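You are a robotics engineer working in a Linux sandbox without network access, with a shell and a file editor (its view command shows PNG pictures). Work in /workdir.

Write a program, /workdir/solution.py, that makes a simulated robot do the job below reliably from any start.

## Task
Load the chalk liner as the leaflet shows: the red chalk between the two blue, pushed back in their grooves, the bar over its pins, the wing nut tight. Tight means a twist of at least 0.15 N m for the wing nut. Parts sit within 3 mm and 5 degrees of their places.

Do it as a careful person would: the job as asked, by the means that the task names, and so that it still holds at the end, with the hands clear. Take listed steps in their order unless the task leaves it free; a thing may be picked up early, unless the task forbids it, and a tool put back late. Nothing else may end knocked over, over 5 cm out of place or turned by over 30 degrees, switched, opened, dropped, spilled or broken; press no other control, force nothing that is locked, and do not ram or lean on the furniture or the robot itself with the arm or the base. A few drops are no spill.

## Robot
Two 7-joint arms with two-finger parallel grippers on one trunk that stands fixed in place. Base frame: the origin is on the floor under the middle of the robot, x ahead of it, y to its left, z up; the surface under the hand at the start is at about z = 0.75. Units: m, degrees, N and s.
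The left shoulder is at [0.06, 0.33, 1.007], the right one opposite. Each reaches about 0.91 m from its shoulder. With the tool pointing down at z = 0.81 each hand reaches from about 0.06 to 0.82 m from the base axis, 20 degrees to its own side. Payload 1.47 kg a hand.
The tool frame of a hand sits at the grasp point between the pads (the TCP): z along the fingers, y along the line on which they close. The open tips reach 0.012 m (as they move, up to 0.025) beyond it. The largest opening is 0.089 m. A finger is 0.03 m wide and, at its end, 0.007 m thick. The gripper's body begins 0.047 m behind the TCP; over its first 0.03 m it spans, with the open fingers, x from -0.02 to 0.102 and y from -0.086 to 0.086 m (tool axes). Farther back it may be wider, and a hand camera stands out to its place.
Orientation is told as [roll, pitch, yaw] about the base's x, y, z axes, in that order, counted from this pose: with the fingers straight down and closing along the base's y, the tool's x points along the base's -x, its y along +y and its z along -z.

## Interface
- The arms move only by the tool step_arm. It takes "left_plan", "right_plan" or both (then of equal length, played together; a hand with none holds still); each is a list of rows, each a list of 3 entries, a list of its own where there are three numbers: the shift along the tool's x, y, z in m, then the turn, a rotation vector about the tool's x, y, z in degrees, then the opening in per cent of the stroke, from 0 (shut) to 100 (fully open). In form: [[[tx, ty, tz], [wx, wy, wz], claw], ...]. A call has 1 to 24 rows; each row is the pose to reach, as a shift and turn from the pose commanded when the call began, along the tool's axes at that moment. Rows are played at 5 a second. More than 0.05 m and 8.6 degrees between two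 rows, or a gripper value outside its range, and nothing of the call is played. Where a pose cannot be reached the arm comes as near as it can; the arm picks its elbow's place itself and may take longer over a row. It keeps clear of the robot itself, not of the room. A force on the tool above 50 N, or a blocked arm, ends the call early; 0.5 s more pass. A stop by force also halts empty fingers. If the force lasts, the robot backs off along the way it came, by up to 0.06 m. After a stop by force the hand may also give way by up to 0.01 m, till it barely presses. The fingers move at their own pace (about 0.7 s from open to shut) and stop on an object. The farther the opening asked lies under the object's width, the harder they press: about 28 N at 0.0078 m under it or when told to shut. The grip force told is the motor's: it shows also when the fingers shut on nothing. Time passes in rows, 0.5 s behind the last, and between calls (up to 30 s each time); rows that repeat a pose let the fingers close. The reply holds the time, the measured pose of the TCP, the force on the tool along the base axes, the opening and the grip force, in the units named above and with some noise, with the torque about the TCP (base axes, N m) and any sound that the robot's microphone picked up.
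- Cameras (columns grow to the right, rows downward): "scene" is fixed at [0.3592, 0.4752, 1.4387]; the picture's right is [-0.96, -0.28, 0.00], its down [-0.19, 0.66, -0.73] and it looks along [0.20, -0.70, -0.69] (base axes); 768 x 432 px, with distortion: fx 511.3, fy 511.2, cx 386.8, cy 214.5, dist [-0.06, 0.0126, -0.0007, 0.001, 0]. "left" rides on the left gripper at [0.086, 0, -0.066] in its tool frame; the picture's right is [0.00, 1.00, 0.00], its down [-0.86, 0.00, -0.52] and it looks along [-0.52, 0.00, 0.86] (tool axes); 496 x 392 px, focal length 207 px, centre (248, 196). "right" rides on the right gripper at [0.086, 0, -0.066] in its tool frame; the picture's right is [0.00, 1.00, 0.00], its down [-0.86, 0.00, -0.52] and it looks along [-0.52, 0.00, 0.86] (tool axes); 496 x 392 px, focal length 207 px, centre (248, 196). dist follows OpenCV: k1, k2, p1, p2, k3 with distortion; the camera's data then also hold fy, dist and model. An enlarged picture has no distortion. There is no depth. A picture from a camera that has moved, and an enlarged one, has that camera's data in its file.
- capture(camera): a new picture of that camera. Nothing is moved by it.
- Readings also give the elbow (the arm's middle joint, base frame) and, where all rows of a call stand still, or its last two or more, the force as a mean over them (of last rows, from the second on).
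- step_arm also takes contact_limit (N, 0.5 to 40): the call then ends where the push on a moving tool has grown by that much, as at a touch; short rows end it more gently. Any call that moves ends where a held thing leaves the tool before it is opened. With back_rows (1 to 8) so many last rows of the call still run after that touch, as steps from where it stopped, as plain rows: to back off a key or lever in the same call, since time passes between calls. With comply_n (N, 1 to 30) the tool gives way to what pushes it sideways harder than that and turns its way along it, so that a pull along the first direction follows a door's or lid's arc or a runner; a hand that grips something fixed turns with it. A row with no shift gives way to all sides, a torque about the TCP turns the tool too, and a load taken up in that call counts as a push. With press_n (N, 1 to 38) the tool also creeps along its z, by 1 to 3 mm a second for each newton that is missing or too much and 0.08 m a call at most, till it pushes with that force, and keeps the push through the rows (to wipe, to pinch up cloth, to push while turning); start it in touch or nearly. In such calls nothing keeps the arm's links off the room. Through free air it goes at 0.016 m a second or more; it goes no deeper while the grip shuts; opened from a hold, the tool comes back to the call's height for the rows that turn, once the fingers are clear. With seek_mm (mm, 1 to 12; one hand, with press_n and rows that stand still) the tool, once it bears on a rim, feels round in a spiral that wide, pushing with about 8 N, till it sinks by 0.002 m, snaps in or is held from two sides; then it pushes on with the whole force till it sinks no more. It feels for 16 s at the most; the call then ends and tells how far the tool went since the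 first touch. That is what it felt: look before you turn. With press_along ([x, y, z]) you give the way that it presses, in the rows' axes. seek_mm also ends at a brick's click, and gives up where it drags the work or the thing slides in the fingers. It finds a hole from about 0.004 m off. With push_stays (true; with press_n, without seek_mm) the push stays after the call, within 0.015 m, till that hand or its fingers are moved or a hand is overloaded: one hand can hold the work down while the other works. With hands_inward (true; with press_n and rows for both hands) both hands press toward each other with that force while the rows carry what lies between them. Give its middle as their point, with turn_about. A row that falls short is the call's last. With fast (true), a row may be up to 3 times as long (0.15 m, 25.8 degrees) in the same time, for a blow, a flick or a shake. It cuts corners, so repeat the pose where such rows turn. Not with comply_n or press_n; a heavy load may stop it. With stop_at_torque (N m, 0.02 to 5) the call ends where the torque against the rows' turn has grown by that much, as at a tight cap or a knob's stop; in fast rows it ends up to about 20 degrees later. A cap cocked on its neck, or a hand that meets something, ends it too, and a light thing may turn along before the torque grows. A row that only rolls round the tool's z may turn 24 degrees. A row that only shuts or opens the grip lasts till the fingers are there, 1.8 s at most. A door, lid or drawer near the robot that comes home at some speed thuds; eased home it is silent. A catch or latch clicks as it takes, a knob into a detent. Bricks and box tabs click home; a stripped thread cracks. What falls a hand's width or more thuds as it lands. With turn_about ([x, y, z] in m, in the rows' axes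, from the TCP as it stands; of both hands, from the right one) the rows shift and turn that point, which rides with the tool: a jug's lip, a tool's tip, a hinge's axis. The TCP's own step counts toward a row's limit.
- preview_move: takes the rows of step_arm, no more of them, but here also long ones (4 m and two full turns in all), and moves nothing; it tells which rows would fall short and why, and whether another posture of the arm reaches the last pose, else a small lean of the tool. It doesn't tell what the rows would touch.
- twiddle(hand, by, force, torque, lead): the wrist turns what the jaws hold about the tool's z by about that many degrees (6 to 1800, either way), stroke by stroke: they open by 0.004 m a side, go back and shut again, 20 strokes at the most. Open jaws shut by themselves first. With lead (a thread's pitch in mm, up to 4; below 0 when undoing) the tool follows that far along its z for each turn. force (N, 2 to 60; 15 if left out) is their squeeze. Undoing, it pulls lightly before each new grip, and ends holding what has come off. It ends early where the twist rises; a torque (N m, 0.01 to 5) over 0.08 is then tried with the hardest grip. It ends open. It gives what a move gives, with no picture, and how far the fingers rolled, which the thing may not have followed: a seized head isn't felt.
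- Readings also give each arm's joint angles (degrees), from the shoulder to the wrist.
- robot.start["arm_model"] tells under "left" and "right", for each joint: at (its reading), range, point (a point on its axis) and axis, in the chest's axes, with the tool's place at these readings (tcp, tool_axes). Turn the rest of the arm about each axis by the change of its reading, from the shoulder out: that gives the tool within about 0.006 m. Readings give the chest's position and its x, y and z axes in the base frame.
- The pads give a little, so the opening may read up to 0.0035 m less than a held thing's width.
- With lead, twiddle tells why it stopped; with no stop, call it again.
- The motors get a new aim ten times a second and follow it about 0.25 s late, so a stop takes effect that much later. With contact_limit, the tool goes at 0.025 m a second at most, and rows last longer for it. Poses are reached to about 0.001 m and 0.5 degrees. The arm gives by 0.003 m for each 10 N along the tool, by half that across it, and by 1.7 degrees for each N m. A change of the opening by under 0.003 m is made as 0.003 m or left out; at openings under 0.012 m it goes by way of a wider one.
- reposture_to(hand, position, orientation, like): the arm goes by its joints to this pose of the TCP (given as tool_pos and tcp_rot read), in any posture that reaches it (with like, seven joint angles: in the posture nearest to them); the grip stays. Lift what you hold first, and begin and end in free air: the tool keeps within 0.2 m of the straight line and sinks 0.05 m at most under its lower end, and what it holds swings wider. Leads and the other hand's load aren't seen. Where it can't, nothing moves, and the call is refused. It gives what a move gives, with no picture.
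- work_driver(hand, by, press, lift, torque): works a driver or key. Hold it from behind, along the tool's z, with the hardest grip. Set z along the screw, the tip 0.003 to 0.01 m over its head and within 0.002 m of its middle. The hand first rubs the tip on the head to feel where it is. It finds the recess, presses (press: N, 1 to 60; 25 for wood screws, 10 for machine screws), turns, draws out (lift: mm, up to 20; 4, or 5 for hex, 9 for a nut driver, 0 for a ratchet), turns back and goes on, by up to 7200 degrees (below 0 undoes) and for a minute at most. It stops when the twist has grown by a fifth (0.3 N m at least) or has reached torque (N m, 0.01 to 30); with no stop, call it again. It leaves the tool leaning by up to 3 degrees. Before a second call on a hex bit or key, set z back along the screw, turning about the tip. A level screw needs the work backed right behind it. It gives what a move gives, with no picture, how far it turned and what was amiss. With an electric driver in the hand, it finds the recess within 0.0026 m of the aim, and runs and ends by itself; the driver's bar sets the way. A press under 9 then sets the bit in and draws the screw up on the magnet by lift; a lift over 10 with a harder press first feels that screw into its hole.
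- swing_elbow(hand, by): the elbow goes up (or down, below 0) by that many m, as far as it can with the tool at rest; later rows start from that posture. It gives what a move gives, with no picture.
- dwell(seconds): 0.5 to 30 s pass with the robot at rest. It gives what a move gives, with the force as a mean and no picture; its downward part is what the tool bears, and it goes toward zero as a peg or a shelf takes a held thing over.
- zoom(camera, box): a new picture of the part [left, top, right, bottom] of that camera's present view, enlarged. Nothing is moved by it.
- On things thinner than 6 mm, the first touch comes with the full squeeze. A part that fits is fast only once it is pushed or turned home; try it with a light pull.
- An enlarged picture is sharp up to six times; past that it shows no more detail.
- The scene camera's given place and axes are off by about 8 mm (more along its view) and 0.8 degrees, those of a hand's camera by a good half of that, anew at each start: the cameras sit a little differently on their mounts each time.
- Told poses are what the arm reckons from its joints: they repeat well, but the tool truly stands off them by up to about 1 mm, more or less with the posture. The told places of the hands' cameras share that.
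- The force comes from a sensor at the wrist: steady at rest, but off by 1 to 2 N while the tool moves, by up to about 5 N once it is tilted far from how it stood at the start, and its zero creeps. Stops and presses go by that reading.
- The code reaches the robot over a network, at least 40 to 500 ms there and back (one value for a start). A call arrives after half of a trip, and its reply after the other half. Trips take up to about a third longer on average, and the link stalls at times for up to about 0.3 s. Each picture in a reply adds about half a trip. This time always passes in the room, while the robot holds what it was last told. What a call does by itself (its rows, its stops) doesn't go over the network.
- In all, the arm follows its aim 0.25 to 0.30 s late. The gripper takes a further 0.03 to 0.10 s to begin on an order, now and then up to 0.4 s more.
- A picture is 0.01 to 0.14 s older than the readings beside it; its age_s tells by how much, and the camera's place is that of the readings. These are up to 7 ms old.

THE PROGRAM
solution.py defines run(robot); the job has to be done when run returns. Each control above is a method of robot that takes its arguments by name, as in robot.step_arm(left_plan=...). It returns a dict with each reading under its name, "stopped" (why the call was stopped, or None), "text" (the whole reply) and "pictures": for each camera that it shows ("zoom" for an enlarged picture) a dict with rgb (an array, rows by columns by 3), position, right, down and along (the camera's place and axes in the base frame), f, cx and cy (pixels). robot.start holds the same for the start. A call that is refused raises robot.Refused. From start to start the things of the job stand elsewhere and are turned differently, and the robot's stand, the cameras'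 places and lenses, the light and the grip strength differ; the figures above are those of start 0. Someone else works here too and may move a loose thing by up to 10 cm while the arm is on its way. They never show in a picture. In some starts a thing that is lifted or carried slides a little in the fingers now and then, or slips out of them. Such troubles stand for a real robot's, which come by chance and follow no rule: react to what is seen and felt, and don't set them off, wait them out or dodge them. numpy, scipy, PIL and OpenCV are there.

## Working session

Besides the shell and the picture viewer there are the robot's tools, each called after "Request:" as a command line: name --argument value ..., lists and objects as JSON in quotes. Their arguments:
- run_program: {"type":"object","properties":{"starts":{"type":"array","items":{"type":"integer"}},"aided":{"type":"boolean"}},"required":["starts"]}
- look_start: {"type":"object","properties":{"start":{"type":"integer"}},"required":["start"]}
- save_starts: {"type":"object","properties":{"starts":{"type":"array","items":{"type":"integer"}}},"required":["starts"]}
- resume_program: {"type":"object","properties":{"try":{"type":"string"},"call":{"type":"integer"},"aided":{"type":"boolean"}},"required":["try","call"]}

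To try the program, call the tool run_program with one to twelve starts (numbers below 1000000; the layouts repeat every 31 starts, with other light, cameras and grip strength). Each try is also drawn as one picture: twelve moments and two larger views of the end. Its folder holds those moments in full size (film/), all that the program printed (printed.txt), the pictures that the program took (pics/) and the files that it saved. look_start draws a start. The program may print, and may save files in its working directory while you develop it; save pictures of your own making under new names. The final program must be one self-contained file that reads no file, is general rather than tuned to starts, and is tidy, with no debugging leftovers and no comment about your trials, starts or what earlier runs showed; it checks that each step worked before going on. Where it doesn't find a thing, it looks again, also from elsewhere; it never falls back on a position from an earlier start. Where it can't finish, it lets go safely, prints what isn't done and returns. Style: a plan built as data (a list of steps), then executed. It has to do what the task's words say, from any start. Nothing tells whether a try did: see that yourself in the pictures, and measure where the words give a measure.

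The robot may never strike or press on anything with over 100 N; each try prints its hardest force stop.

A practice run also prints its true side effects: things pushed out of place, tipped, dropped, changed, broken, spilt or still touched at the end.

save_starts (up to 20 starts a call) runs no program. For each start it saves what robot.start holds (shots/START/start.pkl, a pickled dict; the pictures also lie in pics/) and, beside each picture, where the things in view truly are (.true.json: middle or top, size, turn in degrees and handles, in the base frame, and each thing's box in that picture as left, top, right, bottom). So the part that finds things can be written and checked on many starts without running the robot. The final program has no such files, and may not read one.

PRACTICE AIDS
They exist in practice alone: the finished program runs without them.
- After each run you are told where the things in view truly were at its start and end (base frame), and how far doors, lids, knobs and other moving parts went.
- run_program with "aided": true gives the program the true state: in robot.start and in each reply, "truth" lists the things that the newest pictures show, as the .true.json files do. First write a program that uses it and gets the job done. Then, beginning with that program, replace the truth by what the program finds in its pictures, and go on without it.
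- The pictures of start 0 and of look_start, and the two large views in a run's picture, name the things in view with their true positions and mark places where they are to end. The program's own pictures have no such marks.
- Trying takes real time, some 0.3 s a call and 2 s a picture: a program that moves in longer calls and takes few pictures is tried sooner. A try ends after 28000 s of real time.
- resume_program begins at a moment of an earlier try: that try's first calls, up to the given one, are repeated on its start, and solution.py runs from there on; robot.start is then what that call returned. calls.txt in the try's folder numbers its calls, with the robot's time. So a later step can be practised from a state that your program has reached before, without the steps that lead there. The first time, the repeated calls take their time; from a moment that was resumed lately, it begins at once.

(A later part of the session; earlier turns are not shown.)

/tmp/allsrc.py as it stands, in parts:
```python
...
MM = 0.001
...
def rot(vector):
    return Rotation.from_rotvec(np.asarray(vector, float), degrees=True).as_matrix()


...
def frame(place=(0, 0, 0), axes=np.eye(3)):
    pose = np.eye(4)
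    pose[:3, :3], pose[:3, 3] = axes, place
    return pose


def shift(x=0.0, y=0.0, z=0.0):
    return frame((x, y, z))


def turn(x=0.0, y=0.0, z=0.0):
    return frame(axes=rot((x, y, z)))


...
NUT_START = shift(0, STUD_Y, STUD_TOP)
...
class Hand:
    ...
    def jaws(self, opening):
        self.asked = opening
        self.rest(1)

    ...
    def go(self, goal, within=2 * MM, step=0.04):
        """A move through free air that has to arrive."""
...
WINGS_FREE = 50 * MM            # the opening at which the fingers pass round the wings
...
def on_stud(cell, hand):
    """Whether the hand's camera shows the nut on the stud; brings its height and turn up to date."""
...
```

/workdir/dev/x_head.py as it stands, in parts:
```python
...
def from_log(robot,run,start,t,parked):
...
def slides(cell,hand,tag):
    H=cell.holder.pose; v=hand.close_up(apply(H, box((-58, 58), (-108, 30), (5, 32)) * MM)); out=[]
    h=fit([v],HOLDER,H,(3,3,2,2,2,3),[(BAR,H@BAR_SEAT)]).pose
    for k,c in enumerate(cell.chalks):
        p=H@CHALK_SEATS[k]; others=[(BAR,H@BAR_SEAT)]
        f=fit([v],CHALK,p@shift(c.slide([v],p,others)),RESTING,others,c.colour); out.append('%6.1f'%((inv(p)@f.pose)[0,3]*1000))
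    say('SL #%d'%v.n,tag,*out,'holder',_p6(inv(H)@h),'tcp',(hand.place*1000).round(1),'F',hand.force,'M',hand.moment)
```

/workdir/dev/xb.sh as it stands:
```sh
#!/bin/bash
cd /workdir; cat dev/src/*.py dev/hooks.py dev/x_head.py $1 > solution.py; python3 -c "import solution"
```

Request:
resume_program --try "036_start19" --call 226 --aided true

```text
start 19: the program ran to its end; ended at 337 s after 5 calls; force stops 0; side effects: liner nut is still touched; picture: runs/041_start19/film.png
truly, at the start (base frame, m): blue chalk middle [0.626, -0.235, 0.775], turned -90.0 degrees; red chalk middle [0.581, -0.235, 0.775], turned -90.0 degrees; blue chalk middle [0.671, -0.235, 0.775], turned -90.0 degrees; clamp bar middle [0.62, 0.17, 0.774], turned 180.0 degrees; wing nut middle [0.715, 0.17, 0.771], turned -90.0 degrees; liner holder middle [0.625, -0.008, 0.781], turned 180.0 degrees; liner parts board middle [0.645, -0.03, 0.764], turned -90.0 degrees; stationery drawer middle [0.414, 0.05, 0.637], slid to 0.0 (shut 0.0, open 0.27); index card middle [0.71, 0.37, 0.751], turned -87.0 degrees
truly, at the end (base frame, m): blue chalk middle [0.605, -0.086, 0.785], turned 112.0 degrees; red chalk middle [0.627, -0.088, 0.779], turned 89.0 degrees; blue chalk middle [0.662, -0.091, 0.78], turned 89.0 degrees; clamp bar middle [0.628, -0.048, 0.792], turned 179.0 degrees; wing nut middle [0.628, -0.038, 0.807], turned 70.0 degrees; liner holder middle [0.629, -0.007, 0.782], turned 179.0 degrees; liner parts board middle [0.646, -0.03, 0.764], turned -90.0 degrees; liner leaflet middle [0.878, -0.08, 0.883], turned -92.0 degrees; stationery drawer middle [0.414, 0.05, 0.637], slid to 0.0 (shut 0.0, open 0.27); manila folder cover middle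 [0.776, -0.521, 0.759], turned to -0.0 degrees (shut 0.0, open 182.0); manila folder middle [0.779, -0.508, 0.757], turned -97.0 degrees; white-clipped folder cover middle [0.789, -0.508, 0.766], turned to -0.0 degrees (shut 0.0, open 182.0); navy folder cover middle [0.777, -0.548, 0.754], turned to -0.0 degrees (shut 0.0, open 182.0); navy folder middle [0.782, -0.535, 0.752], turned -97.0 degrees; index card middle [0.71, 0.37, 0.751], turned -87.0 degrees; white-clipped folder middle [0.795, -0.495, 0.763], turned -98.0 degrees
truly, parts that move: stationery drawer slides from 0 (shut) to 270 (open) mm: 0 at the start, 0 to 0 on the way, 0 at the end; manila folder cover turns from 0 (shut) to 182 (open) degrees: -0 at the start, -0 to -0 on the way, -0 at the end; white-clipped folder cover turns from 0 (shut) to 182 (open) degrees: -0 at the start, -0 to -0 on the way, -0 at the end; navy folder cover turns from 0 (shut) to 182 (open) degrees: -0 at the start, -0 to -0 on the way, -0 at the end
[ 334.3] SL #0 before 1.2 0.9    1.6    0.4    1.0 holder 0.2 0.6 -0.1 -0.0 0.1 0.1 tcp [627.9 -38.3 840.7] F [-0.2  0.  -0.1] M [-0.03  0.    0.  ]
[ 336.7] STOP left stopped in row 6 (left hand): the force on the tool changed by as much as was asked; the commanded pose now li at [627.8 -37.7 834.2] F [ 0.   0.  -1.5] M [ 0.02  0.01 -0.03]
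[ 336.7] SL #1    after   11.0   -0.0   -4.2 holder 2.7 0.3 0.5 -0.1 -0.6 -1.0 tcp [627.8 -37.7 834.2] F [ 0.   0.  -1.5] M [ 0.02  0.01 -0.03]
```

Request:
resume_program --try "036_start19" --call 226 --aided true

```text
start 19: the program ran to its end; ended at 336 s after 4 calls; force stops 0; side effects: liner nut is still touched; picture: runs/042_start19/film.png
truly, at the start (base frame, m): blue chalk middle [0.626, -0.235, 0.775], turned -90.0 degrees; red chalk middle [0.581, -0.235, 0.775], turned -90.0 degrees; blue chalk middle [0.671, -0.235, 0.775], turned -90.0 degrees; clamp bar middle [0.62, 0.17, 0.774], turned 180.0 degrees; wing nut middle [0.715, 0.17, 0.771], turned -90.0 degrees; liner holder middle [0.625, -0.008, 0.781], turned 180.0 degrees; liner parts board middle [0.645, -0.03, 0.764], turned -90.0 degrees; stationery drawer middle [0.414, 0.05, 0.637], slid to 0.0 (shut 0.0, open 0.27); index card middle [0.71, 0.37, 0.751], turned -87.0 degrees
truly, at the end (base frame, m): blue chalk middle [0.59, -0.088, 0.778], turned 91.0 degrees; red chalk middle [0.625, -0.088, 0.778], turned 91.0 degrees; blue chalk middle [0.661, -0.087, 0.778], turned 90.0 degrees; clamp bar middle [0.625, -0.048, 0.788], turned -180.0 degrees; wing nut middle [0.625, -0.038, 0.806], turned 70.0 degrees; liner holder middle [0.625, -0.007, 0.781], turned -179.0 degrees; liner parts board middle [0.646, -0.03, 0.764], turned -90.0 degrees; liner leaflet middle [0.878, -0.08, 0.883], turned -92.0 degrees; stationery drawer middle [0.414, 0.05, 0.637], slid to 0.0 (shut 0.0, open 0.27); manila folder cover middle [0.776, -0.521, 0.759], turned to -0.0 degrees (shut 0.0, open 182.0); manila folder middle [0.779, -0.508, 0.757], turned -97.0 degrees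; white-clipped folder cover middle [0.789, -0.508, 0.766], turned to -0.0 degrees (shut 0.0, open 182.0); navy folder cover middle [0.777, -0.548, 0.754], turned to -0.0 degrees (shut 0.0, open 182.0); navy folder middle [0.782, -0.535, 0.752], turned -97.0 degrees; index card middle [0.71, 0.37, 0.751], turned -87.0 degrees; white-clipped folder middle [0.795, -0.495, 0.763], turned -98.0 degrees
truly, parts that move: stationery drawer slides from 0 (shut) to 270 (open) mm: 0 at the start, 0 to 0 on the way, 0 at the end; manila folder cover turns from 0 (shut) to 182 (open) degrees: -0 at the start, -0 to -0 on the way, -0 at the end; white-clipped folder cover turns from 0 (shut) to 182 (open) degrees: -0 at the start, -0 to -0 on the way, -0 at the end; navy folder cover turns from 0 (shut) to 182 (open) degrees: -0 at the start, -0 to -0 on the way, -0 at the end
[ 333.2] SL #0 before -1.2 0.9    1.3   -0.2    0.4 holder 0.2 0.2 0.1 -0.0 0.1 0.1 tcp [625.8 -38.1 840.8] F [-0.1 -0.1  0.1] M [0.01 0.01 0.  ]
[ 335.9] STOP left stopped in row 7 (left hand): the force on the tool changed by as much as was asked; the commanded pose now li at [625.4 -37.8 833.5] F [ 0.1 -0.4  0.4] M [ 0.   -0.04 -0.01]
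[ 335.9] SL #1    after    0.5    0.0    0.1 holder -0.9 0.2 0.3 0.0 -0.0 0.6 tcp [625.4 -37.8 833.5] F [ 0.1 -0.4  0.4] M [ 0.   -0.04 -0.01]
```

Request:
resume_program --try "036_start19" --call 226 --aided true

```text
start 19: the program ran to its end; ended at 337 s after 5 calls; force stops 0; side effects: liner nut is still touched; picture: runs/043_start19/film.png
truly, at the start (base frame, m): blue chalk middle [0.626, -0.235, 0.775], turned -90.0 degrees; red chalk middle [0.581, -0.235, 0.775], turned -90.0 degrees; blue chalk middle [0.671, -0.235, 0.775], turned -90.0 degrees; clamp bar middle [0.62, 0.17, 0.774], turned 180.0 degrees; wing nut middle [0.715, 0.17, 0.771], turned -90.0 degrees; liner holder middle [0.625, -0.008, 0.781], turned 180.0 degrees; liner parts board middle [0.645, -0.03, 0.764], turned -90.0 degrees; stationery drawer middle [0.414, 0.05, 0.637], slid to 0.0 (shut 0.0, open 0.27); index card middle [0.71, 0.37, 0.751], turned -87.0 degrees
truly, at the end (base frame, m): blue chalk middle [0.591, -0.087, 0.778], turned 89.0 degrees; red chalk middle [0.625, -0.087, 0.778], turned 89.0 degrees; blue chalk middle [0.66, -0.088, 0.778], turned 89.0 degrees; clamp bar middle [0.627, -0.047, 0.788], turned 179.0 degrees; wing nut middle [0.626, -0.037, 0.806], turned 69.0 degrees; liner holder middle [0.627, -0.007, 0.781], turned 179.0 degrees; liner parts board middle [0.646, -0.03, 0.764], turned -90.0 degrees; liner leaflet middle [0.878, -0.08, 0.883], turned -92.0 degrees; stationery drawer middle [0.414, 0.05, 0.637], slid to 0.0 (shut 0.0, open 0.27); manila folder cover middle [0.776, -0.521, 0.759], turned to -0.0 degrees (shut 0.0, open 182.0); manila folder middle [0.779, -0.508, 0.757], turned -97.0 degrees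; white-clipped folder cover middle [0.789, -0.508, 0.766], turned to -0.0 degrees (shut 0.0, open 182.0); navy folder cover middle [0.777, -0.548, 0.754], turned to -0.0 degrees (shut 0.0, open 182.0); navy folder middle [0.782, -0.535, 0.752], turned -97.0 degrees; index card middle [0.71, 0.37, 0.751], turned -87.0 degrees; white-clipped folder middle [0.795, -0.495, 0.763], turned -98.0 degrees
truly, parts that move: stationery drawer slides from 0 (shut) to 270 (open) mm: 0 at the start, 0 to 0 on the way, 0 at the end; manila folder cover turns from 0 (shut) to 182 (open) degrees: -0 at the start, -0 to -0 on the way, -0 at the end; white-clipped folder cover turns from 0 (shut) to 182 (open) degrees: -0 at the start, -0 to -0 on the way, -0 at the end; navy folder cover turns from 0 (shut) to 182 (open) degrees: -0 at the start, -0 to -0 on the way, -0 at the end
[ 334.2] SL #0 before 0 1.8    1.0   -0.1    0.4 holder 0.2 0.0 -0.1 -0.1 0.1 0.1 tcp [627.4 -36.5 840.4] F [-0.2 -0.1 -0.1] M [-0.01 -0.01  0.  ]
[ 336.6] STOP left stopped in row 6 (left hand): the force on the tool changed by as much as was asked; the commanded pose now li at [626.6 -36.9 833.4] F [ 0.1 -0.9  0.1] M [ 0.15 -0.07 -0.03]
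[ 336.6] SL #1    after    1.3    0.0    0.5 holder 0.9 0.9 -0.1 0.0 -0.1 -0.9 tcp [626.6 -36.9 833.4] F [ 0.1 -0.9  0.1] M [ 0.15 -0.07 -0.03]
```

```bash
cd /workdir; cat > dev/x8.py <<'E'
def _run(robot):
    import glob
    k=len(glob.glob('/workdir/runs/0[4-9]*_start19'))-5
    bx,by,bz=[(0,0,-2.5),(1.0,0.3,-2.5),(-0.7,1.1,-1),(-0.7,-1,-3),(-0.7,3.2,-3),(-0.7,1.1,1),(-2.7,1.1,-2.5),(1.2,0.9,0)][k%8]
    cell=from_log(robot,'036_start19',19,328,['right']); hand=cell.left; hand.asked=0
    held=frame((-0.0014,-0.0002,0.0363),rot((-1.8,-179.8,-0.1)))
    hand.go(shift(bx*MM,by*MM,bz*MM)@hand.pose,0.4*MM); slides(cell,hand,'before %s %s %s'%(bx,by,bz))
    cell.nut.pose=cell.holder.pose@NUT_START@turn(z=70)
    hand.jaws(WINGS_FREE); slides(cell,hand,'   after'); on_stud(cell,hand)
E
dev/xb.sh dev/x8.py
```

```text
(no output)
```

Request:
resume_program --try "036_start19" --call 226 --aided true

```text
start 19: the program ran to its end; ended at 337 s after 6 calls; force stops 0; side effects: none; picture: runs/044_start19/film.png
truly, at the start (base frame, m): blue chalk middle [0.626, -0.235, 0.775], turned -90.0 degrees; red chalk middle [0.581, -0.235, 0.775], turned -90.0 degrees; blue chalk middle [0.671, -0.235, 0.775], turned -90.0 degrees; clamp bar middle [0.62, 0.17, 0.774], turned 180.0 degrees; wing nut middle [0.715, 0.17, 0.771], turned -90.0 degrees; liner holder middle [0.625, -0.008, 0.781], turned 180.0 degrees; liner parts board middle [0.645, -0.03, 0.764], turned -90.0 degrees; stationery drawer middle [0.414, 0.05, 0.637], slid to 0.0 (shut 0.0, open 0.27); index card middle [0.71, 0.37, 0.751], turned -87.0 degrees
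truly, at the end (base frame, m): blue chalk middle [0.591, -0.087, 0.778], turned 90.0 degrees; red chalk middle [0.626, -0.088, 0.778], turned 90.0 degrees; blue chalk middle [0.661, -0.088, 0.778], turned 90.0 degrees; clamp bar middle [0.627, -0.048, 0.787], turned 180.0 degrees; wing nut middle [0.626, -0.038, 0.806], turned 70.0 degrees; liner holder middle [0.626, -0.008, 0.781], turned 180.0 degrees; liner parts board middle [0.646, -0.03, 0.764], turned -90.0 degrees; liner leaflet middle [0.878, -0.08, 0.883], turned -92.0 degrees; stationery drawer middle [0.414, 0.05, 0.637], slid to 0.0 (shut 0.0, open 0.27); manila folder cover middle [0.776, -0.521, 0.759], turned to -0.0 degrees (shut 0.0, open 182.0); manila folder middle [0.779, -0.508, 0.757], turned -97.0 degrees; white-clipped folder cover middle [0.789, -0.508, 0.766], turned to -0.0 degrees (shut 0.0, open 182.0); navy folder cover middle [0.777, -0.548, 0.754], turned to -0.0 degrees (shut 0.0, open 182.0); navy folder middle [0.782, -0.535, 0.752], turned -97.0 degrees; index card middle [0.71, 0.37, 0.751], turned -87.0 degrees; white-clipped folder middle [0.795, -0.495, 0.763], turned -98.0 degrees
truly, parts that move: stationery drawer slides from 0 (shut) to 270 (open) mm: 0 at the start, 0 to 0 on the way, 0 at the end; manila folder cover turns from 0 (shut) to 182 (open) degrees: -0 at the start, -0 to -0 on the way, -0 at the end; white-clipped folder cover turns from 0 (shut) to 182 (open) degrees: -0 at the start, -0 to -0 on the way, -0 at the end; navy folder cover turns from 0 (shut) to 182 (open) degrees: -0 at the start, -0 to -0 on the way, -0 at the end
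[ 333.2] SL #0 before 0 0 -2.5    1.1   -0.0    0.4 holder 0.3 0.2 0.1 -0.0 0.0 0.1 tcp [627.  -38.8 838.1] F [-0.1  0.   0.1] M [0. 0. 0.]
[ 335.2] SL #1    after    0.8    0.1    0.0 holder 0.3 0.1 0.1 0.1 0.1 0.0 tcp [627.  -38.7 838.1] F [-0.27 -0.14  0.13] M [ 0.04 -0.01  0.  ]
[ 335.2]   see holder #2 score 0.72 n 273 moved [0.3 0.1 0.1] at 625.7 -26.8 763.8 -0.3 0.1 0.6
[ 335.2]   on_holder wing nut [-0.  0.  8.] 70.0
[ 335.2]   on_stud #3 True score 0.68 n 189 0.5 1.3 7.9 0.1 -0.3 70.1 h 6.58 holder 625.7 -26.8 763.8 -0.3 0.1 0.6
```

Request:
resume_program --try "036_start19" --call 226 --aided true

```text
start 19: the program ran to its end; ended at 339 s after 8 calls; force stops 0; side effects: none; picture: runs/045_start19/film.png
truly, at the start (base frame, m): blue chalk middle [0.626, -0.235, 0.775], turned -90.0 degrees; red chalk middle [0.581, -0.235, 0.775], turned -90.0 degrees; blue chalk middle [0.671, -0.235, 0.775], turned -90.0 degrees; clamp bar middle [0.62, 0.17, 0.774], turned 180.0 degrees; wing nut middle [0.715, 0.17, 0.771], turned -90.0 degrees; liner holder middle [0.625, -0.008, 0.781], turned 180.0 degrees; liner parts board middle [0.645, -0.03, 0.764], turned -90.0 degrees; stationery drawer middle [0.414, 0.05, 0.637], slid to 0.0 (shut 0.0, open 0.27); index card middle [0.71, 0.37, 0.751], turned -87.0 degrees
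truly, at the end (base frame, m): blue chalk middle [0.592, -0.087, 0.778], turned 90.0 degrees; red chalk middle [0.627, -0.088, 0.778], turned 90.0 degrees; blue chalk middle [0.661, -0.087, 0.778], turned 90.0 degrees; clamp bar middle [0.627, -0.048, 0.788], turned -180.0 degrees; wing nut middle [0.626, -0.038, 0.806], turned 69.0 degrees; liner holder middle [0.626, -0.007, 0.781], turned 180.0 degrees; liner parts board middle [0.646, -0.03, 0.764], turned -90.0 degrees; liner leaflet middle [0.878, -0.08, 0.883], turned -92.0 degrees; stationery drawer middle [0.414, 0.05, 0.637], slid to 0.0 (shut 0.0, open 0.27); manila folder cover middle [0.776, -0.521, 0.759], turned to -0.0 degrees (shut 0.0, open 182.0); manila folder middle [0.779, -0.508, 0.757], turned -97.0 degrees; white-clipped folder cover middle [0.789, -0.508, 0.766], turned to -0.0 degrees (shut 0.0, open 182.0); navy folder cover middle [0.777, -0.548, 0.754], turned to -0.0 degrees (shut 0.0, open 182.0); navy folder middle [0.782, -0.535, 0.752], turned -97.0 degrees; index card middle [0.71, 0.37, 0.751], turned -87.0 degrees; white-clipped folder middle [0.795, -0.495, 0.763], turned -98.0 degrees
truly, parts that move: stationery drawer slides from 0 (shut) to 270 (open) mm: 0 at the start, 0 to 0 on the way, 0 at the end; manila folder cover turns from 0 (shut) to 182 (open) degrees: -0 at the start, -0 to -0 on the way, -0 at the end; white-clipped folder cover turns from 0 (shut) to 182 (open) degrees: -0 at the start, -0 to -0 on the way, -0 at the end; navy folder cover turns from 0 (shut) to 182 (open) degrees: -0 at the start, -0 to -0 on the way, -0 at the end
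[ 335.1] SL #0 before 1.0 0.3 -2.5    0.7   -0.1    0.3 holder 0.6 0.0 0.0 0.0 -0.1 0.1 tcp [628.1 -39.  838.2] F [-0.2 -0.2  0. ] M [ 0.01 -0.02 -0.02]
[ 337.2] SL #1    after    0.6   -0.0   -0.0 holder 0.8 0.0 -0.0 0.1 0.3 -0.0 tcp [628.6 -38.5 838.3] F [-0.25 -0.23  0.06] M [ 0.03  0.01 -0.01]
[ 337.2]   see holder #2 score 0.72 n 230 moved [0.8 0.  0. ] at 626.2 -26.9 763.8 -0.3 0.2 0.6
[ 337.2]   on_holder wing nut [0. 0. 8.] 70.0
[ 337.2]   on_stud #3 True score 0.65 n 189 0.5 1.4 7.8 -0.1 -0.3 69.2 h 6.49 holder 626.2 -26.9 763.8 -0.3 0.2 0.6
```

Request:
resume_program --try "036_start19" --call 226 --aided true

```text
start 19: the program ran to its end; ended at 337 s after 7 calls; force stops 0; side effects: none; picture: runs/046_start19/film.png
truly, at the start (base frame, m): blue chalk middle [0.626, -0.235, 0.775], turned -90.0 degrees; red chalk middle [0.581, -0.235, 0.775], turned -90.0 degrees; blue chalk middle [0.671, -0.235, 0.775], turned -90.0 degrees; clamp bar middle [0.62, 0.17, 0.774], turned 180.0 degrees; wing nut middle [0.715, 0.17, 0.771], turned -90.0 degrees; liner holder middle [0.625, -0.008, 0.781], turned 180.0 degrees; liner parts board middle [0.645, -0.03, 0.764], turned -90.0 degrees; stationery drawer middle [0.414, 0.05, 0.637], slid to 0.0 (shut 0.0, open 0.27); index card middle [0.71, 0.37, 0.751], turned -87.0 degrees
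truly, at the end (base frame, m): blue chalk middle [0.591, -0.087, 0.778], turned 90.0 degrees; red chalk middle [0.626, -0.088, 0.778], turned 90.0 degrees; blue chalk middle [0.661, -0.088, 0.778], turned 90.0 degrees; clamp bar middle [0.627, -0.048, 0.787], turned 180.0 degrees; wing nut middle [0.626, -0.038, 0.806], turned 70.0 degrees; liner holder middle [0.626, -0.007, 0.781], turned 180.0 degrees; liner parts board middle [0.646, -0.03, 0.764], turned -90.0 degrees; liner leaflet middle [0.878, -0.08, 0.883], turned -92.0 degrees; stationery drawer middle [0.414, 0.05, 0.637], slid to 0.0 (shut 0.0, open 0.27); manila folder cover middle [0.776, -0.521, 0.759], turned to -0.0 degrees (shut 0.0, open 182.0); manila folder middle [0.779, -0.508, 0.757], turned -97.0 degrees; white-clipped folder cover middle [0.789, -0.508, 0.766], turned to -0.0 degrees (shut 0.0, open 182.0); navy folder cover middle [0.777, -0.548, 0.754], turned to -0.0 degrees (shut 0.0, open 182.0); navy folder middle [0.782, -0.535, 0.752], turned -97.0 degrees; index card middle [0.71, 0.37, 0.751], turned -87.0 degrees; white-clipped folder middle [0.795, -0.495, 0.763], turned -98.0 degrees
truly, parts that move: stationery drawer slides from 0 (shut) to 270 (open) mm: 0 at the start, 0 to 0 on the way, 0 at the end; manila folder cover turns from 0 (shut) to 182 (open) degrees: -0 at the start, -0 to -0 on the way, -0 at the end; white-clipped folder cover turns from 0 (shut) to 182 (open) degrees: -0 at the start, -0 to -0 on the way, -0 at the end; navy folder cover turns from 0 (shut) to 182 (open) degrees: -0 at the start, -0 to -0 on the way, -0 at the end
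[ 334.2] SL #0 before -0.7 1.1 -1    0.9   -0.4    0.1 holder 0.3 0.1 0.2 -0.0 -0.1 0.1 tcp [626.6 -37.4 839.4] F [-0.2 -0.1 -0.1] M [-0.01 -0.01 -0.01]
[ 336.2] SL #1    after    0.7   -0.1    0.0 holder 0.2 0.1 0.2 0.1 0.1 0.0 tcp [626.5 -37.4 839.6] F [-0.23 -0.17  0.01] M [-0.01 -0.02  0.  ]
[ 336.2]   see holder #2 score 0.72 n 280 moved [0.2 0.  0.1] at 625.7 -26.9 763.9 -0.4 0.1 0.6
[ 336.2]   on_holder wing nut [0. 0. 8.] 70.0
[ 336.2]   on_stud #3 True score 0.67 n 190 0.5 1.4 8.0 0.1 -0.2 69.5 h 6.59 holder 625.7 -26.9 763.9 -0.4 0.1 0.6
```

```bash
cd /workdir; ls dev dev/src; wc -l dev/src/*.py; cat dev/build.sh; cat dev/src/z_plan.py
```

```text
dev:
base.py
build.sh
collect.py
ed.py
hooks.py
lib.py
m_l.npy
m_r.npy
mont.py
mot0.py
orth.py
show.py
src
t_cal.py
t_col.py
t_creep.py
t_far.py
t_find.py
t_find2.py
t_hold.py
t_ik.py
t_m.py
t_nut.py
t_nut2.py
t_ov.py
t_ov2.py
t_plan.py
t_sl.py
t_snap.py
t_tilt.py
t_why.py
tri.py
tri2.py
vis0.py
x1.py
x2.py
x3.py
x4.py
x6.py
x7.py
x8.py
x_base.py
x_head.py
xb.sh

dev/src:
a_geom.py
b_hand.py
c_view.py
d_parts.py
e_cell.py
f_handle.py
g_steps.py
z_plan.py
  287 dev/src/a_geom.py
  167 dev/src/b_hand.py
  277 dev/src/c_view.py
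  183 dev/src/d_parts.py
  247 dev/src/e_cell.py
  286 dev/src/f_handle.py
  450 dev/src/g_steps.py
   58 dev/src/z_plan.py
 1955 total
#!/bin/bash
cd /workdir
if [ "$1" = final ]; then cat dev/src/*.py > solution.py; else cat dev/src/*.py dev/hooks.py $1 > solution.py; fi
python3 -c "import solution" && wc -l solution.py


# ------------------------------------------------------------------------------- the plan

# After a setback the plan goes on from the step named by resume; steps that are done only look.
Step = namedtuple("Step", "name action arguments setbacks resume")
READY = "the holder found and clear"

PLAN = [
    Step("the board found", find_board, (), 1, None),
    Step("the left hand calibrated", prepare, ("left",), 2, None),
    Step("the right hand calibrated", prepare, ("right",), 2, None),
    Step(READY, ready_holder, (), 5, None),
    Step("a blue chalk back in the far groove", seat_chalk, (2,), 8, READY),
    Step("the red chalk back in the middle groove", seat_chalk, (1,), 8, READY),
    Step("a blue chalk back in the near groove", seat_chalk, (0,), 8, READY),
    Step("the bar over its pins", seat_bar, (), 10, READY),
    Step("the chalks still right back", check_chalks, (), 3, READY),
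    Step("the wing nut on its thread", start_nut, (), 12, READY),
    Step("the wing nut run half way down", run_nut_down, (4.2 * MM,), 5, READY),
    Step("the loose chalks not crept out", check_chalks, (), 3, READY),
    Step("the wing nut run down", run_nut_down, (1.6 * MM,), 5, READY),
    Step("the chalks right back before they are clamped", check_chalks, (), 3, READY),
    Step("the wing nut tight", tighten, (), 4, READY),
    Step("every part seen in its place", check_all, (), 2, READY),
    Step("the hands clear", hands_clear, (), 2, None),
]


def attempt(action, *arguments):
    """Carries out an action; tells whether it went through."""
    try:
        action(*arguments)
    except Setback as setback:
        print("  setback:", setback)
        return False
    except (ArithmeticError, LookupError, TypeError, ValueError, cv2.error) as fault:
        print("  setback: the pictures or readings made no sense:", repr(fault))
        return False
    return True


def run(robot):
    cell, names = Cell(robot), [step.name for step in PLAN]
    setbacks, number = Counter(), 0
    while number < len(PLAN):
        step = PLAN[number]
        if attempt(step.action, cell, *step.arguments):
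            print("done:", step.name)
            number += 1
            continue
        setbacks[step.name] += 1
        attempt(make_safe, cell)
        if setbacks[step.name] > step.setbacks:
            attempt(hands_clear, cell)
            print("NOT DONE:", "; ".join(names[number:]))
            return
        number = names.index(step.resume or step.name)
```

```bash
cd /workdir; cat dev/src/g_steps.py
```

```text
# ------------------------------------------------------------------------------ the steps

def find_board(cell):
    """The board's rough pose, from the first pictures or else from pictures taken for it."""
    pictures = cell.robot.start["pictures"]
    views = [View(pictures["scene"])] + [View(pictures[hand.side], None, hand.opening) for hand in cell.hands]
    found = find_mat(views, TABLE_ABOUT + BOARD_THICKNESS + MAT_TOP)
    for hand in cell.hands:
        if found.score < 0.25:
            hand.go(tool_pose((0.5, -0.15 * hand.sense, 1.05), -90 * hand.sense), 10 * MM)
            views.append(hand.picture())
            cell.parked.discard(hand)
            cell.park(hand)
            found = find_mat(views, TABLE_ABOUT + BOARD_THICKNESS + MAT_TOP)
    if found.score < 0.25:
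        raise Setback("the board with its green mat is nowhere to be seen")
    cell.board = found.pose


def prepare(cell, side):
    """Calibrates a hand: its camera on the mat's edges, its height by a touch on the table."""
    hand = getattr(cell, side)
    hand.mount, hand.balance, hand.asked = np.eye(4), np.ones(3), STROKE
    over = cell.board[:3, 3] + (-0.03, 0, 0.17)
    first = tool_pose(over, azimuth(over - hand.shoulder) - 40 * hand.sense)
    cell.travel(hand, hand.drawn_in(first), 10 * MM)
    views = []
    for quarter in range(4):
        if quarter:
            hand.spin(90 * hand.sense)
        hand.rest(2)
        views.append(hand.picture())
    rough = find_mat(views, cell.board[2, 3] + MAT_TOP)
    if rough.score < 0.25:
        raise Setback("the mat is not under the hand")
    cell.board, hand.asked = rough.pose, 0

    spot = apply(cell.board, (-0.15, 0, 0))
    spot[2] = TABLE_ABOUT + tip_reach(0)
    touch = tool_pose(spot, azimuth(spot - hand.shoulder) + 90 * hand.sense)
    cell.travel(hand, raised(touch, 0.03))
    touched = hand.feel(raised(touch, -0.03), 2.5)
    top = hand.place[2] - tip_reach(0) + BOARD_THICKNESS
    hand.go(raised(hand.pose, 0.05), 10 * MM)
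    if not touched:
        raise Setback("the table was not felt")

    hand.mount, cell.board, miss = calibrate(views, raised(cell.board, top - cell.board[2, 3]))
    if miss > 0.5:
        raise Setback("the pictures of the mat do not agree")
    hand.balance = colour_balance(views, cell.board)
    for view in views:
        view.rgb *= hand.balance
    for part in cell.parts:
        if part.pose is None:
            found = cell.candidates(part, views)
            part.pose = found[0].pose if found and found[0].score > 0.4 else None


def on_holder(cell, part, seat):
    """How the part lies off its seat: its shift along the holder's axes, and its angle."""
    if part.pose is None:
        return np.full(3, np.inf), np.inf
    poses = [part.tidy(inv(cell.holder.pose) @ part.pose) @ symmetry for symmetry in part.symmetries]
    return poses[0][:3, 3] - seat[:3, 3], min(norm(rotvec(inv(seat) @ pose)) for pose in poses)


def head_view(cell, hand):
    """A close picture of the holder's head and what is on it; brings the holder's pose up to date."""
    holder = cell.holder
    view = hand.close_up(apply(holder.pose, box((-58, 58), (-108, 30), (5, 32)) * MM))
    for angle in (0, -9, 9, -18, 18):
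        found = cell.fit(holder, [view], holder.pose @ NUT_SEAT @ turn(z=angle) @ inv(NUT_SEAT), RESTING)
        if found.score > GOOD_FIT:
            cell.update(holder, found.pose)
            return view
    raise Setback("the holder is no longer where it was")


def aim(cell, pose):
    """Brings what is carried to a pose in the holder's frame, correcting by what the camera sees."""
    hand = cell.load.hand
    for _ in range(3):
        check_load(cell, head_view(cell, hand))
        tool = cell.holder.pose @ pose @ inv(cell.load.held)
        distance, angle = hand.off(tool)
        if distance > 0.4 * MM or angle > 0.7:
            hand.go(tool, 0.5 * MM, step=5 * MM)
        if distance < 2 * MM and angle < 2:
            return


def lower(cell, pose, force, step):
    """Lowers what is carried to a pose in the holder's frame; tells how far above it that ended."""
    hand = cell.load.hand
    tool = cell.holder.pose @ pose @ inv(cell.load.held)
    hand.feel(raised(hand.pose, tool[2, 3] - hand.place[2]), force, step)
    return hand.place[2] - tool[2, 3]


def seen_at(cell, part, seat):
    """Whether a fresh look shows the part near its seat; brings its pose up to date."""
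    if norm(on_holder(cell, part, seat)[0]) > 30 * MM:
        return False
    hand = cell.look_at(apply(cell.holder.pose, (0, -45 * MM, HOLDER_TOP)), LOOKING_HEIGHT)
    return cell.still_there(part, head_view(cell, hand))


def ready_holder(cell):
    """Finds the holder, takes off it what has fallen onto it, and sees that it lies well."""
    cell.locate(cell.holder)
    for part, placed in ((cell.nut, nut_is_on), (cell.bar, bar_is_on)):
        for _ in range(3):
            if part.pose is None or gap(part.shape, part.pose, HOLDER, cell.holder.pose) > 3 * MM or placed(cell):
                break
            cell.locate(part)
            if gap(part.shape, part.pose, HOLDER, cell.holder.pose) <= 3 * MM and not placed(cell):
                set_aside(cell, part)
    if cell.overhangs(cell.holder, cell.holder.pose):
        move_holder(cell, raised(cell.board, MAT_TOP), 6 * MM)
    elif reach_at_stud(cell, cell.holder.pose) < 12 * MM:
        move_holder(cell, cell.holder.pose, 0)
    if cell.overhangs(cell.holder, cell.holder.pose) or reach_at_stud(cell, cell.holder.pose) < 10 * MM:
        raise Setback("the holder does not lie on the board within reach")


def reach_at_stud(cell, pose):
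    """How much reach a hand has to spare over the stud with the holder at this pose."""
    return max(hand.spare_reach(tool_pose(apply(pose, (0, STUD_Y, 0.085)), 0)) for hand in cell.hands)


def move_holder(cell, goal, height):
    """Takes the holder by its handle to a pose, or as much nearer as it has to be, lifted by that height."""
    holder = cell.holder
    while reach_at_stud(cell, goal) < 22 * MM:
        goal = frame(-5 * MM * X) @ goal
    move = plan(cell, holder, holder.pose, [goal])
    if not move:
        raise Setback("no hand can take the holder")
    hand, grip, _ = move
    held = straddle(cell, holder, hand, grip)
    shut(hand, holder, grip, grip.hold.width - 6 * MM)
    if height:
        level = shift(*holder.pose[:2, 3], goal[2, 3]) @ turn(z=azimuth(holder.pose[:3, 0]))
        for pose in (level, goal):
            hand.feel(raised(pose, height) @ inv(held), 10)
        hand.feel(raised(hand.pose, -height - MM), 3, step=2 * MM)
    else:
        hand.feel(frame((goal - holder.pose)[:3, 3] * LEVEL) @ hand.pose, 10)
    cell.update(holder, hand.pose @ held)
    hand.jaws(grip.opening)
    hand.go(raised(hand.pose, HOVER), 5 * MM, step=10 * MM)
    cell.locate(holder)


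def push_back(cell, chalk, seat, short):
    """Pushes a chalk along its groove with the side of the shut fingers."""
    seat = cell.holder.pose @ seat
    for hand, yaw in product(cell.hands, (180, 0)):
        home = seat @ shift(-CHALK_HALF - FINGER_HALF + MM, 0, tip_reach(0) - 4 * MM) @ turn(z=yaw) @ DOWN
        start = frame(-seat[:3, 0] * (short + 9 * MM)) @ home
        if hand.can(raised(start, HOVER)) and hand.can(home):
            hand.asked = 0
            cell.travel(hand, raised(start, HOVER))
            if not hand.feel(start, 3):
                hand.feel(home, 8, step=2 * MM)
                chalk.pose = seat
                hand.go(start)
            hand.go(raised(start, HOVER), 5 * MM)
            return
    raise Setback(f"no hand reaches the end of the {chalk.name}")


def chalk_is_in(cell, groove):
    """Whether the chalk lies right back in its groove; one that lies short of that is pushed back."""
    chalk, seat = cell.chalks[groove], CHALK_SEATS[groove]
    for _ in range(3):
        if not seen_at(cell, chalk, seat):
            return False
        (aside, along, up), angle = on_holder(cell, chalk, seat)
        if abs(aside) > 2 * MM or abs(up) > 2 * MM or angle > 3.5 or along > 1.5 * MM:
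            return False
        if along > (-2.2 if cell.clamped else -1.3) * MM:
            return True
        if cell.clamped:
            stroke(cell, LOOSENING, cell.nut.place)
        push_back(cell, chalk, seat, -along)
    return False


def seat_chalk(cell, groove):
    """Lays a chalk in its groove a little short of the end, and slides it back."""
    chalk = cell.chalks[groove]
    if chalk_is_in(cell, groove):
        return
    if chalk.pose is None or norm(on_holder(cell, chalk, CHALK_SEATS[groove])[0]) < 30 * MM:
        cell.locate(chalk)
        if chalk_is_in(cell, groove):
            return
    if norm(on_holder(cell, cell.bar, BAR_SEAT)[0]) < 10 * MM:
        if nut_is_on(cell):
            raise Setback(f"the {chalk.name} is out of its groove under the screwed-on bar")
        cell.locate(cell.bar)
        set_aside(cell, cell.bar)
    seat = fetch(cell, chalk, [CHALK_SEATS[groove] @ end for end in chalk.symmetries], lambda grip: grip.cost < 3)
    hand, short = cell.load.hand, shift(y=-5 * MM) @ seat
    cell.travel(hand, cell.holder.pose @ raised(short, 22 * MM) @ inv(cell.load.held))
    aim(cell, raised(short, 9 * MM))
    if lower(cell, raised(short, 0.6 * MM), 2.5, 2 * MM) > 2 * MM:
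        raise Setback(f"the {chalk.name} does not go into its groove")
    check_load(cell, head_view(cell, hand))
    along = on_holder(cell, chalk, seat)[0][1]
    hand.feel(frame(cell.holder.pose[:3, 1] * (0.8 * MM - along)) @ hand.pose, 5, step=1.5 * MM)
    let_go(cell)
    if not chalk_is_in(cell, groove):
        raise Setback(f"the {chalk.name} does not lie in its groove")


def bar_is_on(cell):
    if not seen_at(cell, cell.bar, BAR_SEAT):
        return False
    off, angle = on_holder(cell, cell.bar, BAR_SEAT)
    return norm(off[:2]) < 2 * MM and abs(off[2]) < 1.8 * MM and angle < 3


def seat_bar(cell):
    """Lowers the bar over the stud and the pins, its wide side to the chalks, and lets it down."""
    if bar_is_on(cell):
        return
    fetch(cell, cell.bar, [raised(BAR_SEAT, 4 * MM)], lambda grip: grip.cost < 1.5)
    over = raised(BAR_SEAT, STUD_TOP + 4 * MM + BAR_HALF[2] - BAR_SEAT[2, 3])
    hand = cell.load.hand
    cell.travel(hand, cell.holder.pose @ raised(over, 8 * MM) @ inv(cell.load.held))
    for _ in range(4):
        aim(cell, over)
        if lower(cell, raised(BAR_SEAT, -MM), 3, 2 * MM) < 7 * MM:
            break
        hand.go(cell.holder.pose @ over @ inv(cell.load.held), step=5 * MM)
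    else:
        raise Setback("the bar does not go over its pins")
    let_go(cell)
    cell.bar.pose = cell.holder.pose @ BAR_SEAT
    if not bar_is_on(cell):
        raise Setback("the bar does not lie flat over its pins")


def check_chalks(cell):
    for groove, chalk in enumerate(cell.chalks):
        if not chalk_is_in(cell, groove):
            raise Setback(f"the {chalk.name} is not back in its groove")


# ---- the wing nut

WRIST_RANGE = 150               # strokes keep the wrist within so many degrees of its middle
WINGS_FREE = 50 * MM            # the opening at which the fingers pass round the wings
# A kind of stroke: its angle (clockwise), the angle of each row, the push that keeps the loose holder
# from turning along, and the twist that ends it (N m).  Tightening goes to twice the twist asked for.
Stroke = namedtuple("Stroke", "angle step press twist")
RUNNING, TIGHTENING, LOOSENING = Stroke(180, 20, 12, 0.12), Stroke(180, 8, 28, 0.30), Stroke(-60, 5, 35, 0.8)


def nut_height(cell):
    return on_holder(cell, cell.nut, NUT_SEAT)[0][2]


def nut_is_on(cell):
    """Whether a fresh look shows the nut upright on the stud."""
    if norm(on_holder(cell, cell.nut, NUT_SEAT)[0]) > 20 * MM:
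        return False
    return on_stud(cell, cell.look_at(cell.nut.place, LOOKING_HEIGHT))


def on_stud(cell, hand):
    """Whether the hand's camera shows the nut on the stud; brings its height and turn up to date."""
    def on_axis(height, pose):
        seat = cell.holder.pose @ raised(NUT_SEAT, height)
        return seat @ turn(z=azimuth(pose[:3, 0]) - azimuth(seat[:3, 0]))

    head_view(cell, hand)
    highest = STUD_TOP - NUT_SEAT[2, 3]
    guess = on_axis(np.clip(nut_height(cell), 0, highest), cell.nut.pose)
    view = hand.close_up(around(NUT, guess, 8 * MM))
    found = fit([view], NUT, guess, (1.2, 1.2, 2, 1.5, 1.5, 20), cell.things(cell.nut)[1:], brass)
    # One picture tells the distance least well: slide the fit along the line of sight onto the stud.
    ray = unit(apply(found.pose, NUT.middle) - view.eye)
    place = found.pose[:3, 3] + ray * ((guess - found.pose)[:2, 3] @ ray[:2]) / (ray[:2] @ ray[:2] + 0.08)
    off = apply(inv(cell.holder.pose @ NUT_SEAT), place)
    if found.score < 0.4 or norm(off[:2]) > 2 * MM or off[2] > highest + 1.5 * MM or found.pose[2, 2] < 0.99:
        return False
    cell.nut.pose = on_axis(off[2], found.pose)
    return True


def start_nut(cell):
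    """Sets the nut on the stud; where the thread does not take, it tries a little to either side."""
    if nut_is_on(cell):
        return
    cell.clamped = False
    fetch(cell, cell.nut, [NUT_START @ turn(z=yaw) for yaw in range(0, 360, 30)], square_pinch)
    hand = cell.load.hand
    start = min((NUT_START @ turn(z=yaw) for yaw in range(0, 360, 5)),
                key=lambda seat: abs(hand.wrist_at(cell.holder.pose @ seat @ inv(cell.load.held)) + 120))
    cell.travel(hand, cell.holder.pose @ raised(start, 12 * MM) @ inv(cell.load.held))
    for aside in (0, 1.3, -1.3, 2.6, -2.6):
        aim(cell, start @ shift(aside * MM, 0, 4 * MM))
        if thread_takes(cell, start):
            break
        hand.move(raised(hand.pose, 5 * MM))
    else:
        raise Setback("the nut does not take the thread")
    cell.nut.pose, cell.load = hand.pose @ cell.load.held, None
    hand.jaws(WINGS_FREE)
    if not on_stud(cell, hand):
        raise Setback("the nut has not stayed on the stud")


def square_pinch(grip):
    return grip.hold is Nut.pinch and grip.held[2, 2] < -0.999 and abs(grip.held[0, 3]) < MM


def thread_takes(cell, start):
    """Lowers the nut onto the stud, turns it a little and tries it with a light pull."""
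    def inch(way):
        hand.play([(Z * way, np.zeros(3))] * 4)

    hand = cell.load.hand
    hand.rest()
    free_air = hand.force[2]
    if lower(cell, raised(start, -6 * MM), 2, 1.5 * MM) < MM:
        return False
    hand.spin(50, 10, press_n=4, stop_at_torque=RUNNING.twist, turn_about=cell.load.held[:3, 3].tolist())
    seated = hand.place[2]
    for _ in range(12):
        inch(-MM)
        if hand.force[2] < free_air - 0.5:
            inch(MM)
            return True
        if hand.place[2] > seated + 2 * MM:
            break
    return False


def take_wings(cell, way):
    """Shuts the fingers on the wings of the nut on the stud, the wrist ready for a stroke that way."""
    def pinch(hand):
        place = apply(cell.nut.pose, Nut.pinch.point) + (tip_reach(0) - 2.8 * MM) * Z
        return min((tool_pose(place, azimuth(cell.nut.pose[:3, 0]) + half) for half in (0, 180)),
                   key=lambda tool: abs(way * hand.wrist_at(tool) + WRIST_RANGE - 95))

    def check(hand):
        if not on_stud(cell, hand):
            raise Setback("the nut is not on the stud")

    hand = max(cell.hands, key=lambda hand: min(hand.spare_reach(pinch(hand)), 20 * MM)
               + 12 * MM * (hand not in cell.parked))
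    hand.asked = WINGS_FREE
    if hand.off(pinch(hand))[0] > 9 * MM:
        cell.travel(hand, raised(pinch(hand), HOVER))
        check(hand)
        hand.feel(pinch(hand), 3)
    else:
        hand.spin(hand.wrist_at(pinch(hand)) - hand.wrist_at(hand.pose))
        hand.go(pinch(hand))
    check(hand)
    tool = pinch(hand)
    if hand.off(tool)[0] > 0.4 * MM or hand.off(tool)[1] > 1.5:
        hand.go(tool, 0.6 * MM, step=4 * MM)
    hand.jaws(0)
    if not hand.holding or hand.opening > 4.5 * MM:
        hand.jaws(WINGS_FREE)
        raise Setback("the fingers did not shut on the wings")
    return hand


def stroke(cell, kind, home):
    """Turns the nut by one stroke and gives the angle; notes whether the twist ended it.

    The loose holder creeps a little with each stroke, so it is drawn back till the nut is at home.
    """
    way = np.sign(kind.angle)
    hand = take_wings(cell, way)
    held, start, place = inv(hand.pose) @ cell.nut.pose, hand.wrist, hand.place
    hand.rest(5, press_n=kind.press)
    stopped = hand.spin(way * min(abs(kind.angle), WRIST_RANGE - way * hand.wrist), kind.step,
                        press_n=kind.press, stop_at_torque=kind.twist)
    cell.clamped, angle = "torque" in (stopped or ""), hand.wrist - start
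    hand.ease()
    astray = (home - hand.place) * LEVEL
    if norm(astray) > 8 * MM:
        hand.feel(frame(unit(astray) * 8 * MM) @ hand.pose, 6, step=2 * MM)
    cell.update(cell.holder, frame((hand.place - place) * LEVEL) @ cell.holder.pose)
    cell.nut.pose = hand.pose @ held
    hand.jaws(WINGS_FREE)
    hand.move(raised(hand.pose, 5 * MM))
    return angle


def run_nut_down(cell, height):
    """Screws the nut on lightly till it stands so high above the bar."""
    home = cell.nut.place
    for _ in range(30):
        if cell.clamped or nut_height(cell) < height:
            return
        stroke(cell, RUNNING, home)
    raise Setback("the nut does not run down the stud")


def tighten(cell):
    """Turns the nut till the twist is reached, and makes sure that it is reached again at once."""
    reached, home = False, cell.nut.place
    for _ in range(20):
        if stroke(cell, TIGHTENING, home) < 25 and reached and cell.clamped:
            return
        reached = cell.clamped
    raise Setback("the nut does not come tight")


def check_all(cell):
    """The last look: every part in its place."""
    check_chalks(cell)
    if not bar_is_on(cell):
        raise Setback("the bar does not lie flat over its pins")
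    if not cell.clamped or not nut_is_on(cell) or nut_height(cell) > 3.5 * MM:
        raise Setback("the nut is not tight on the bar")


def hands_clear(cell):
    for hand in cell.hands:
        cell.park(hand)


def make_safe(cell):
    """After a setback: sets down what is still held, frees the hands and looks for what fell."""
    load = cell.load
    if load and load.hand.holding:
        try:
            if load.part is not cell.nut or norm(on_holder(cell, cell.nut, NUT_START)[0]) > 10 * MM:
                carry_to_table(cell)
        finally:
            set_down(cell)
        return
    cell.load = None
    for hand in cell.hands:
        if hand.place[2] < TABLE_ABOUT + 0.1:
            hand.move(raised(hand.pose, HOVER), 10 * MM)
    if load:
        cell.locate(load.part)
```

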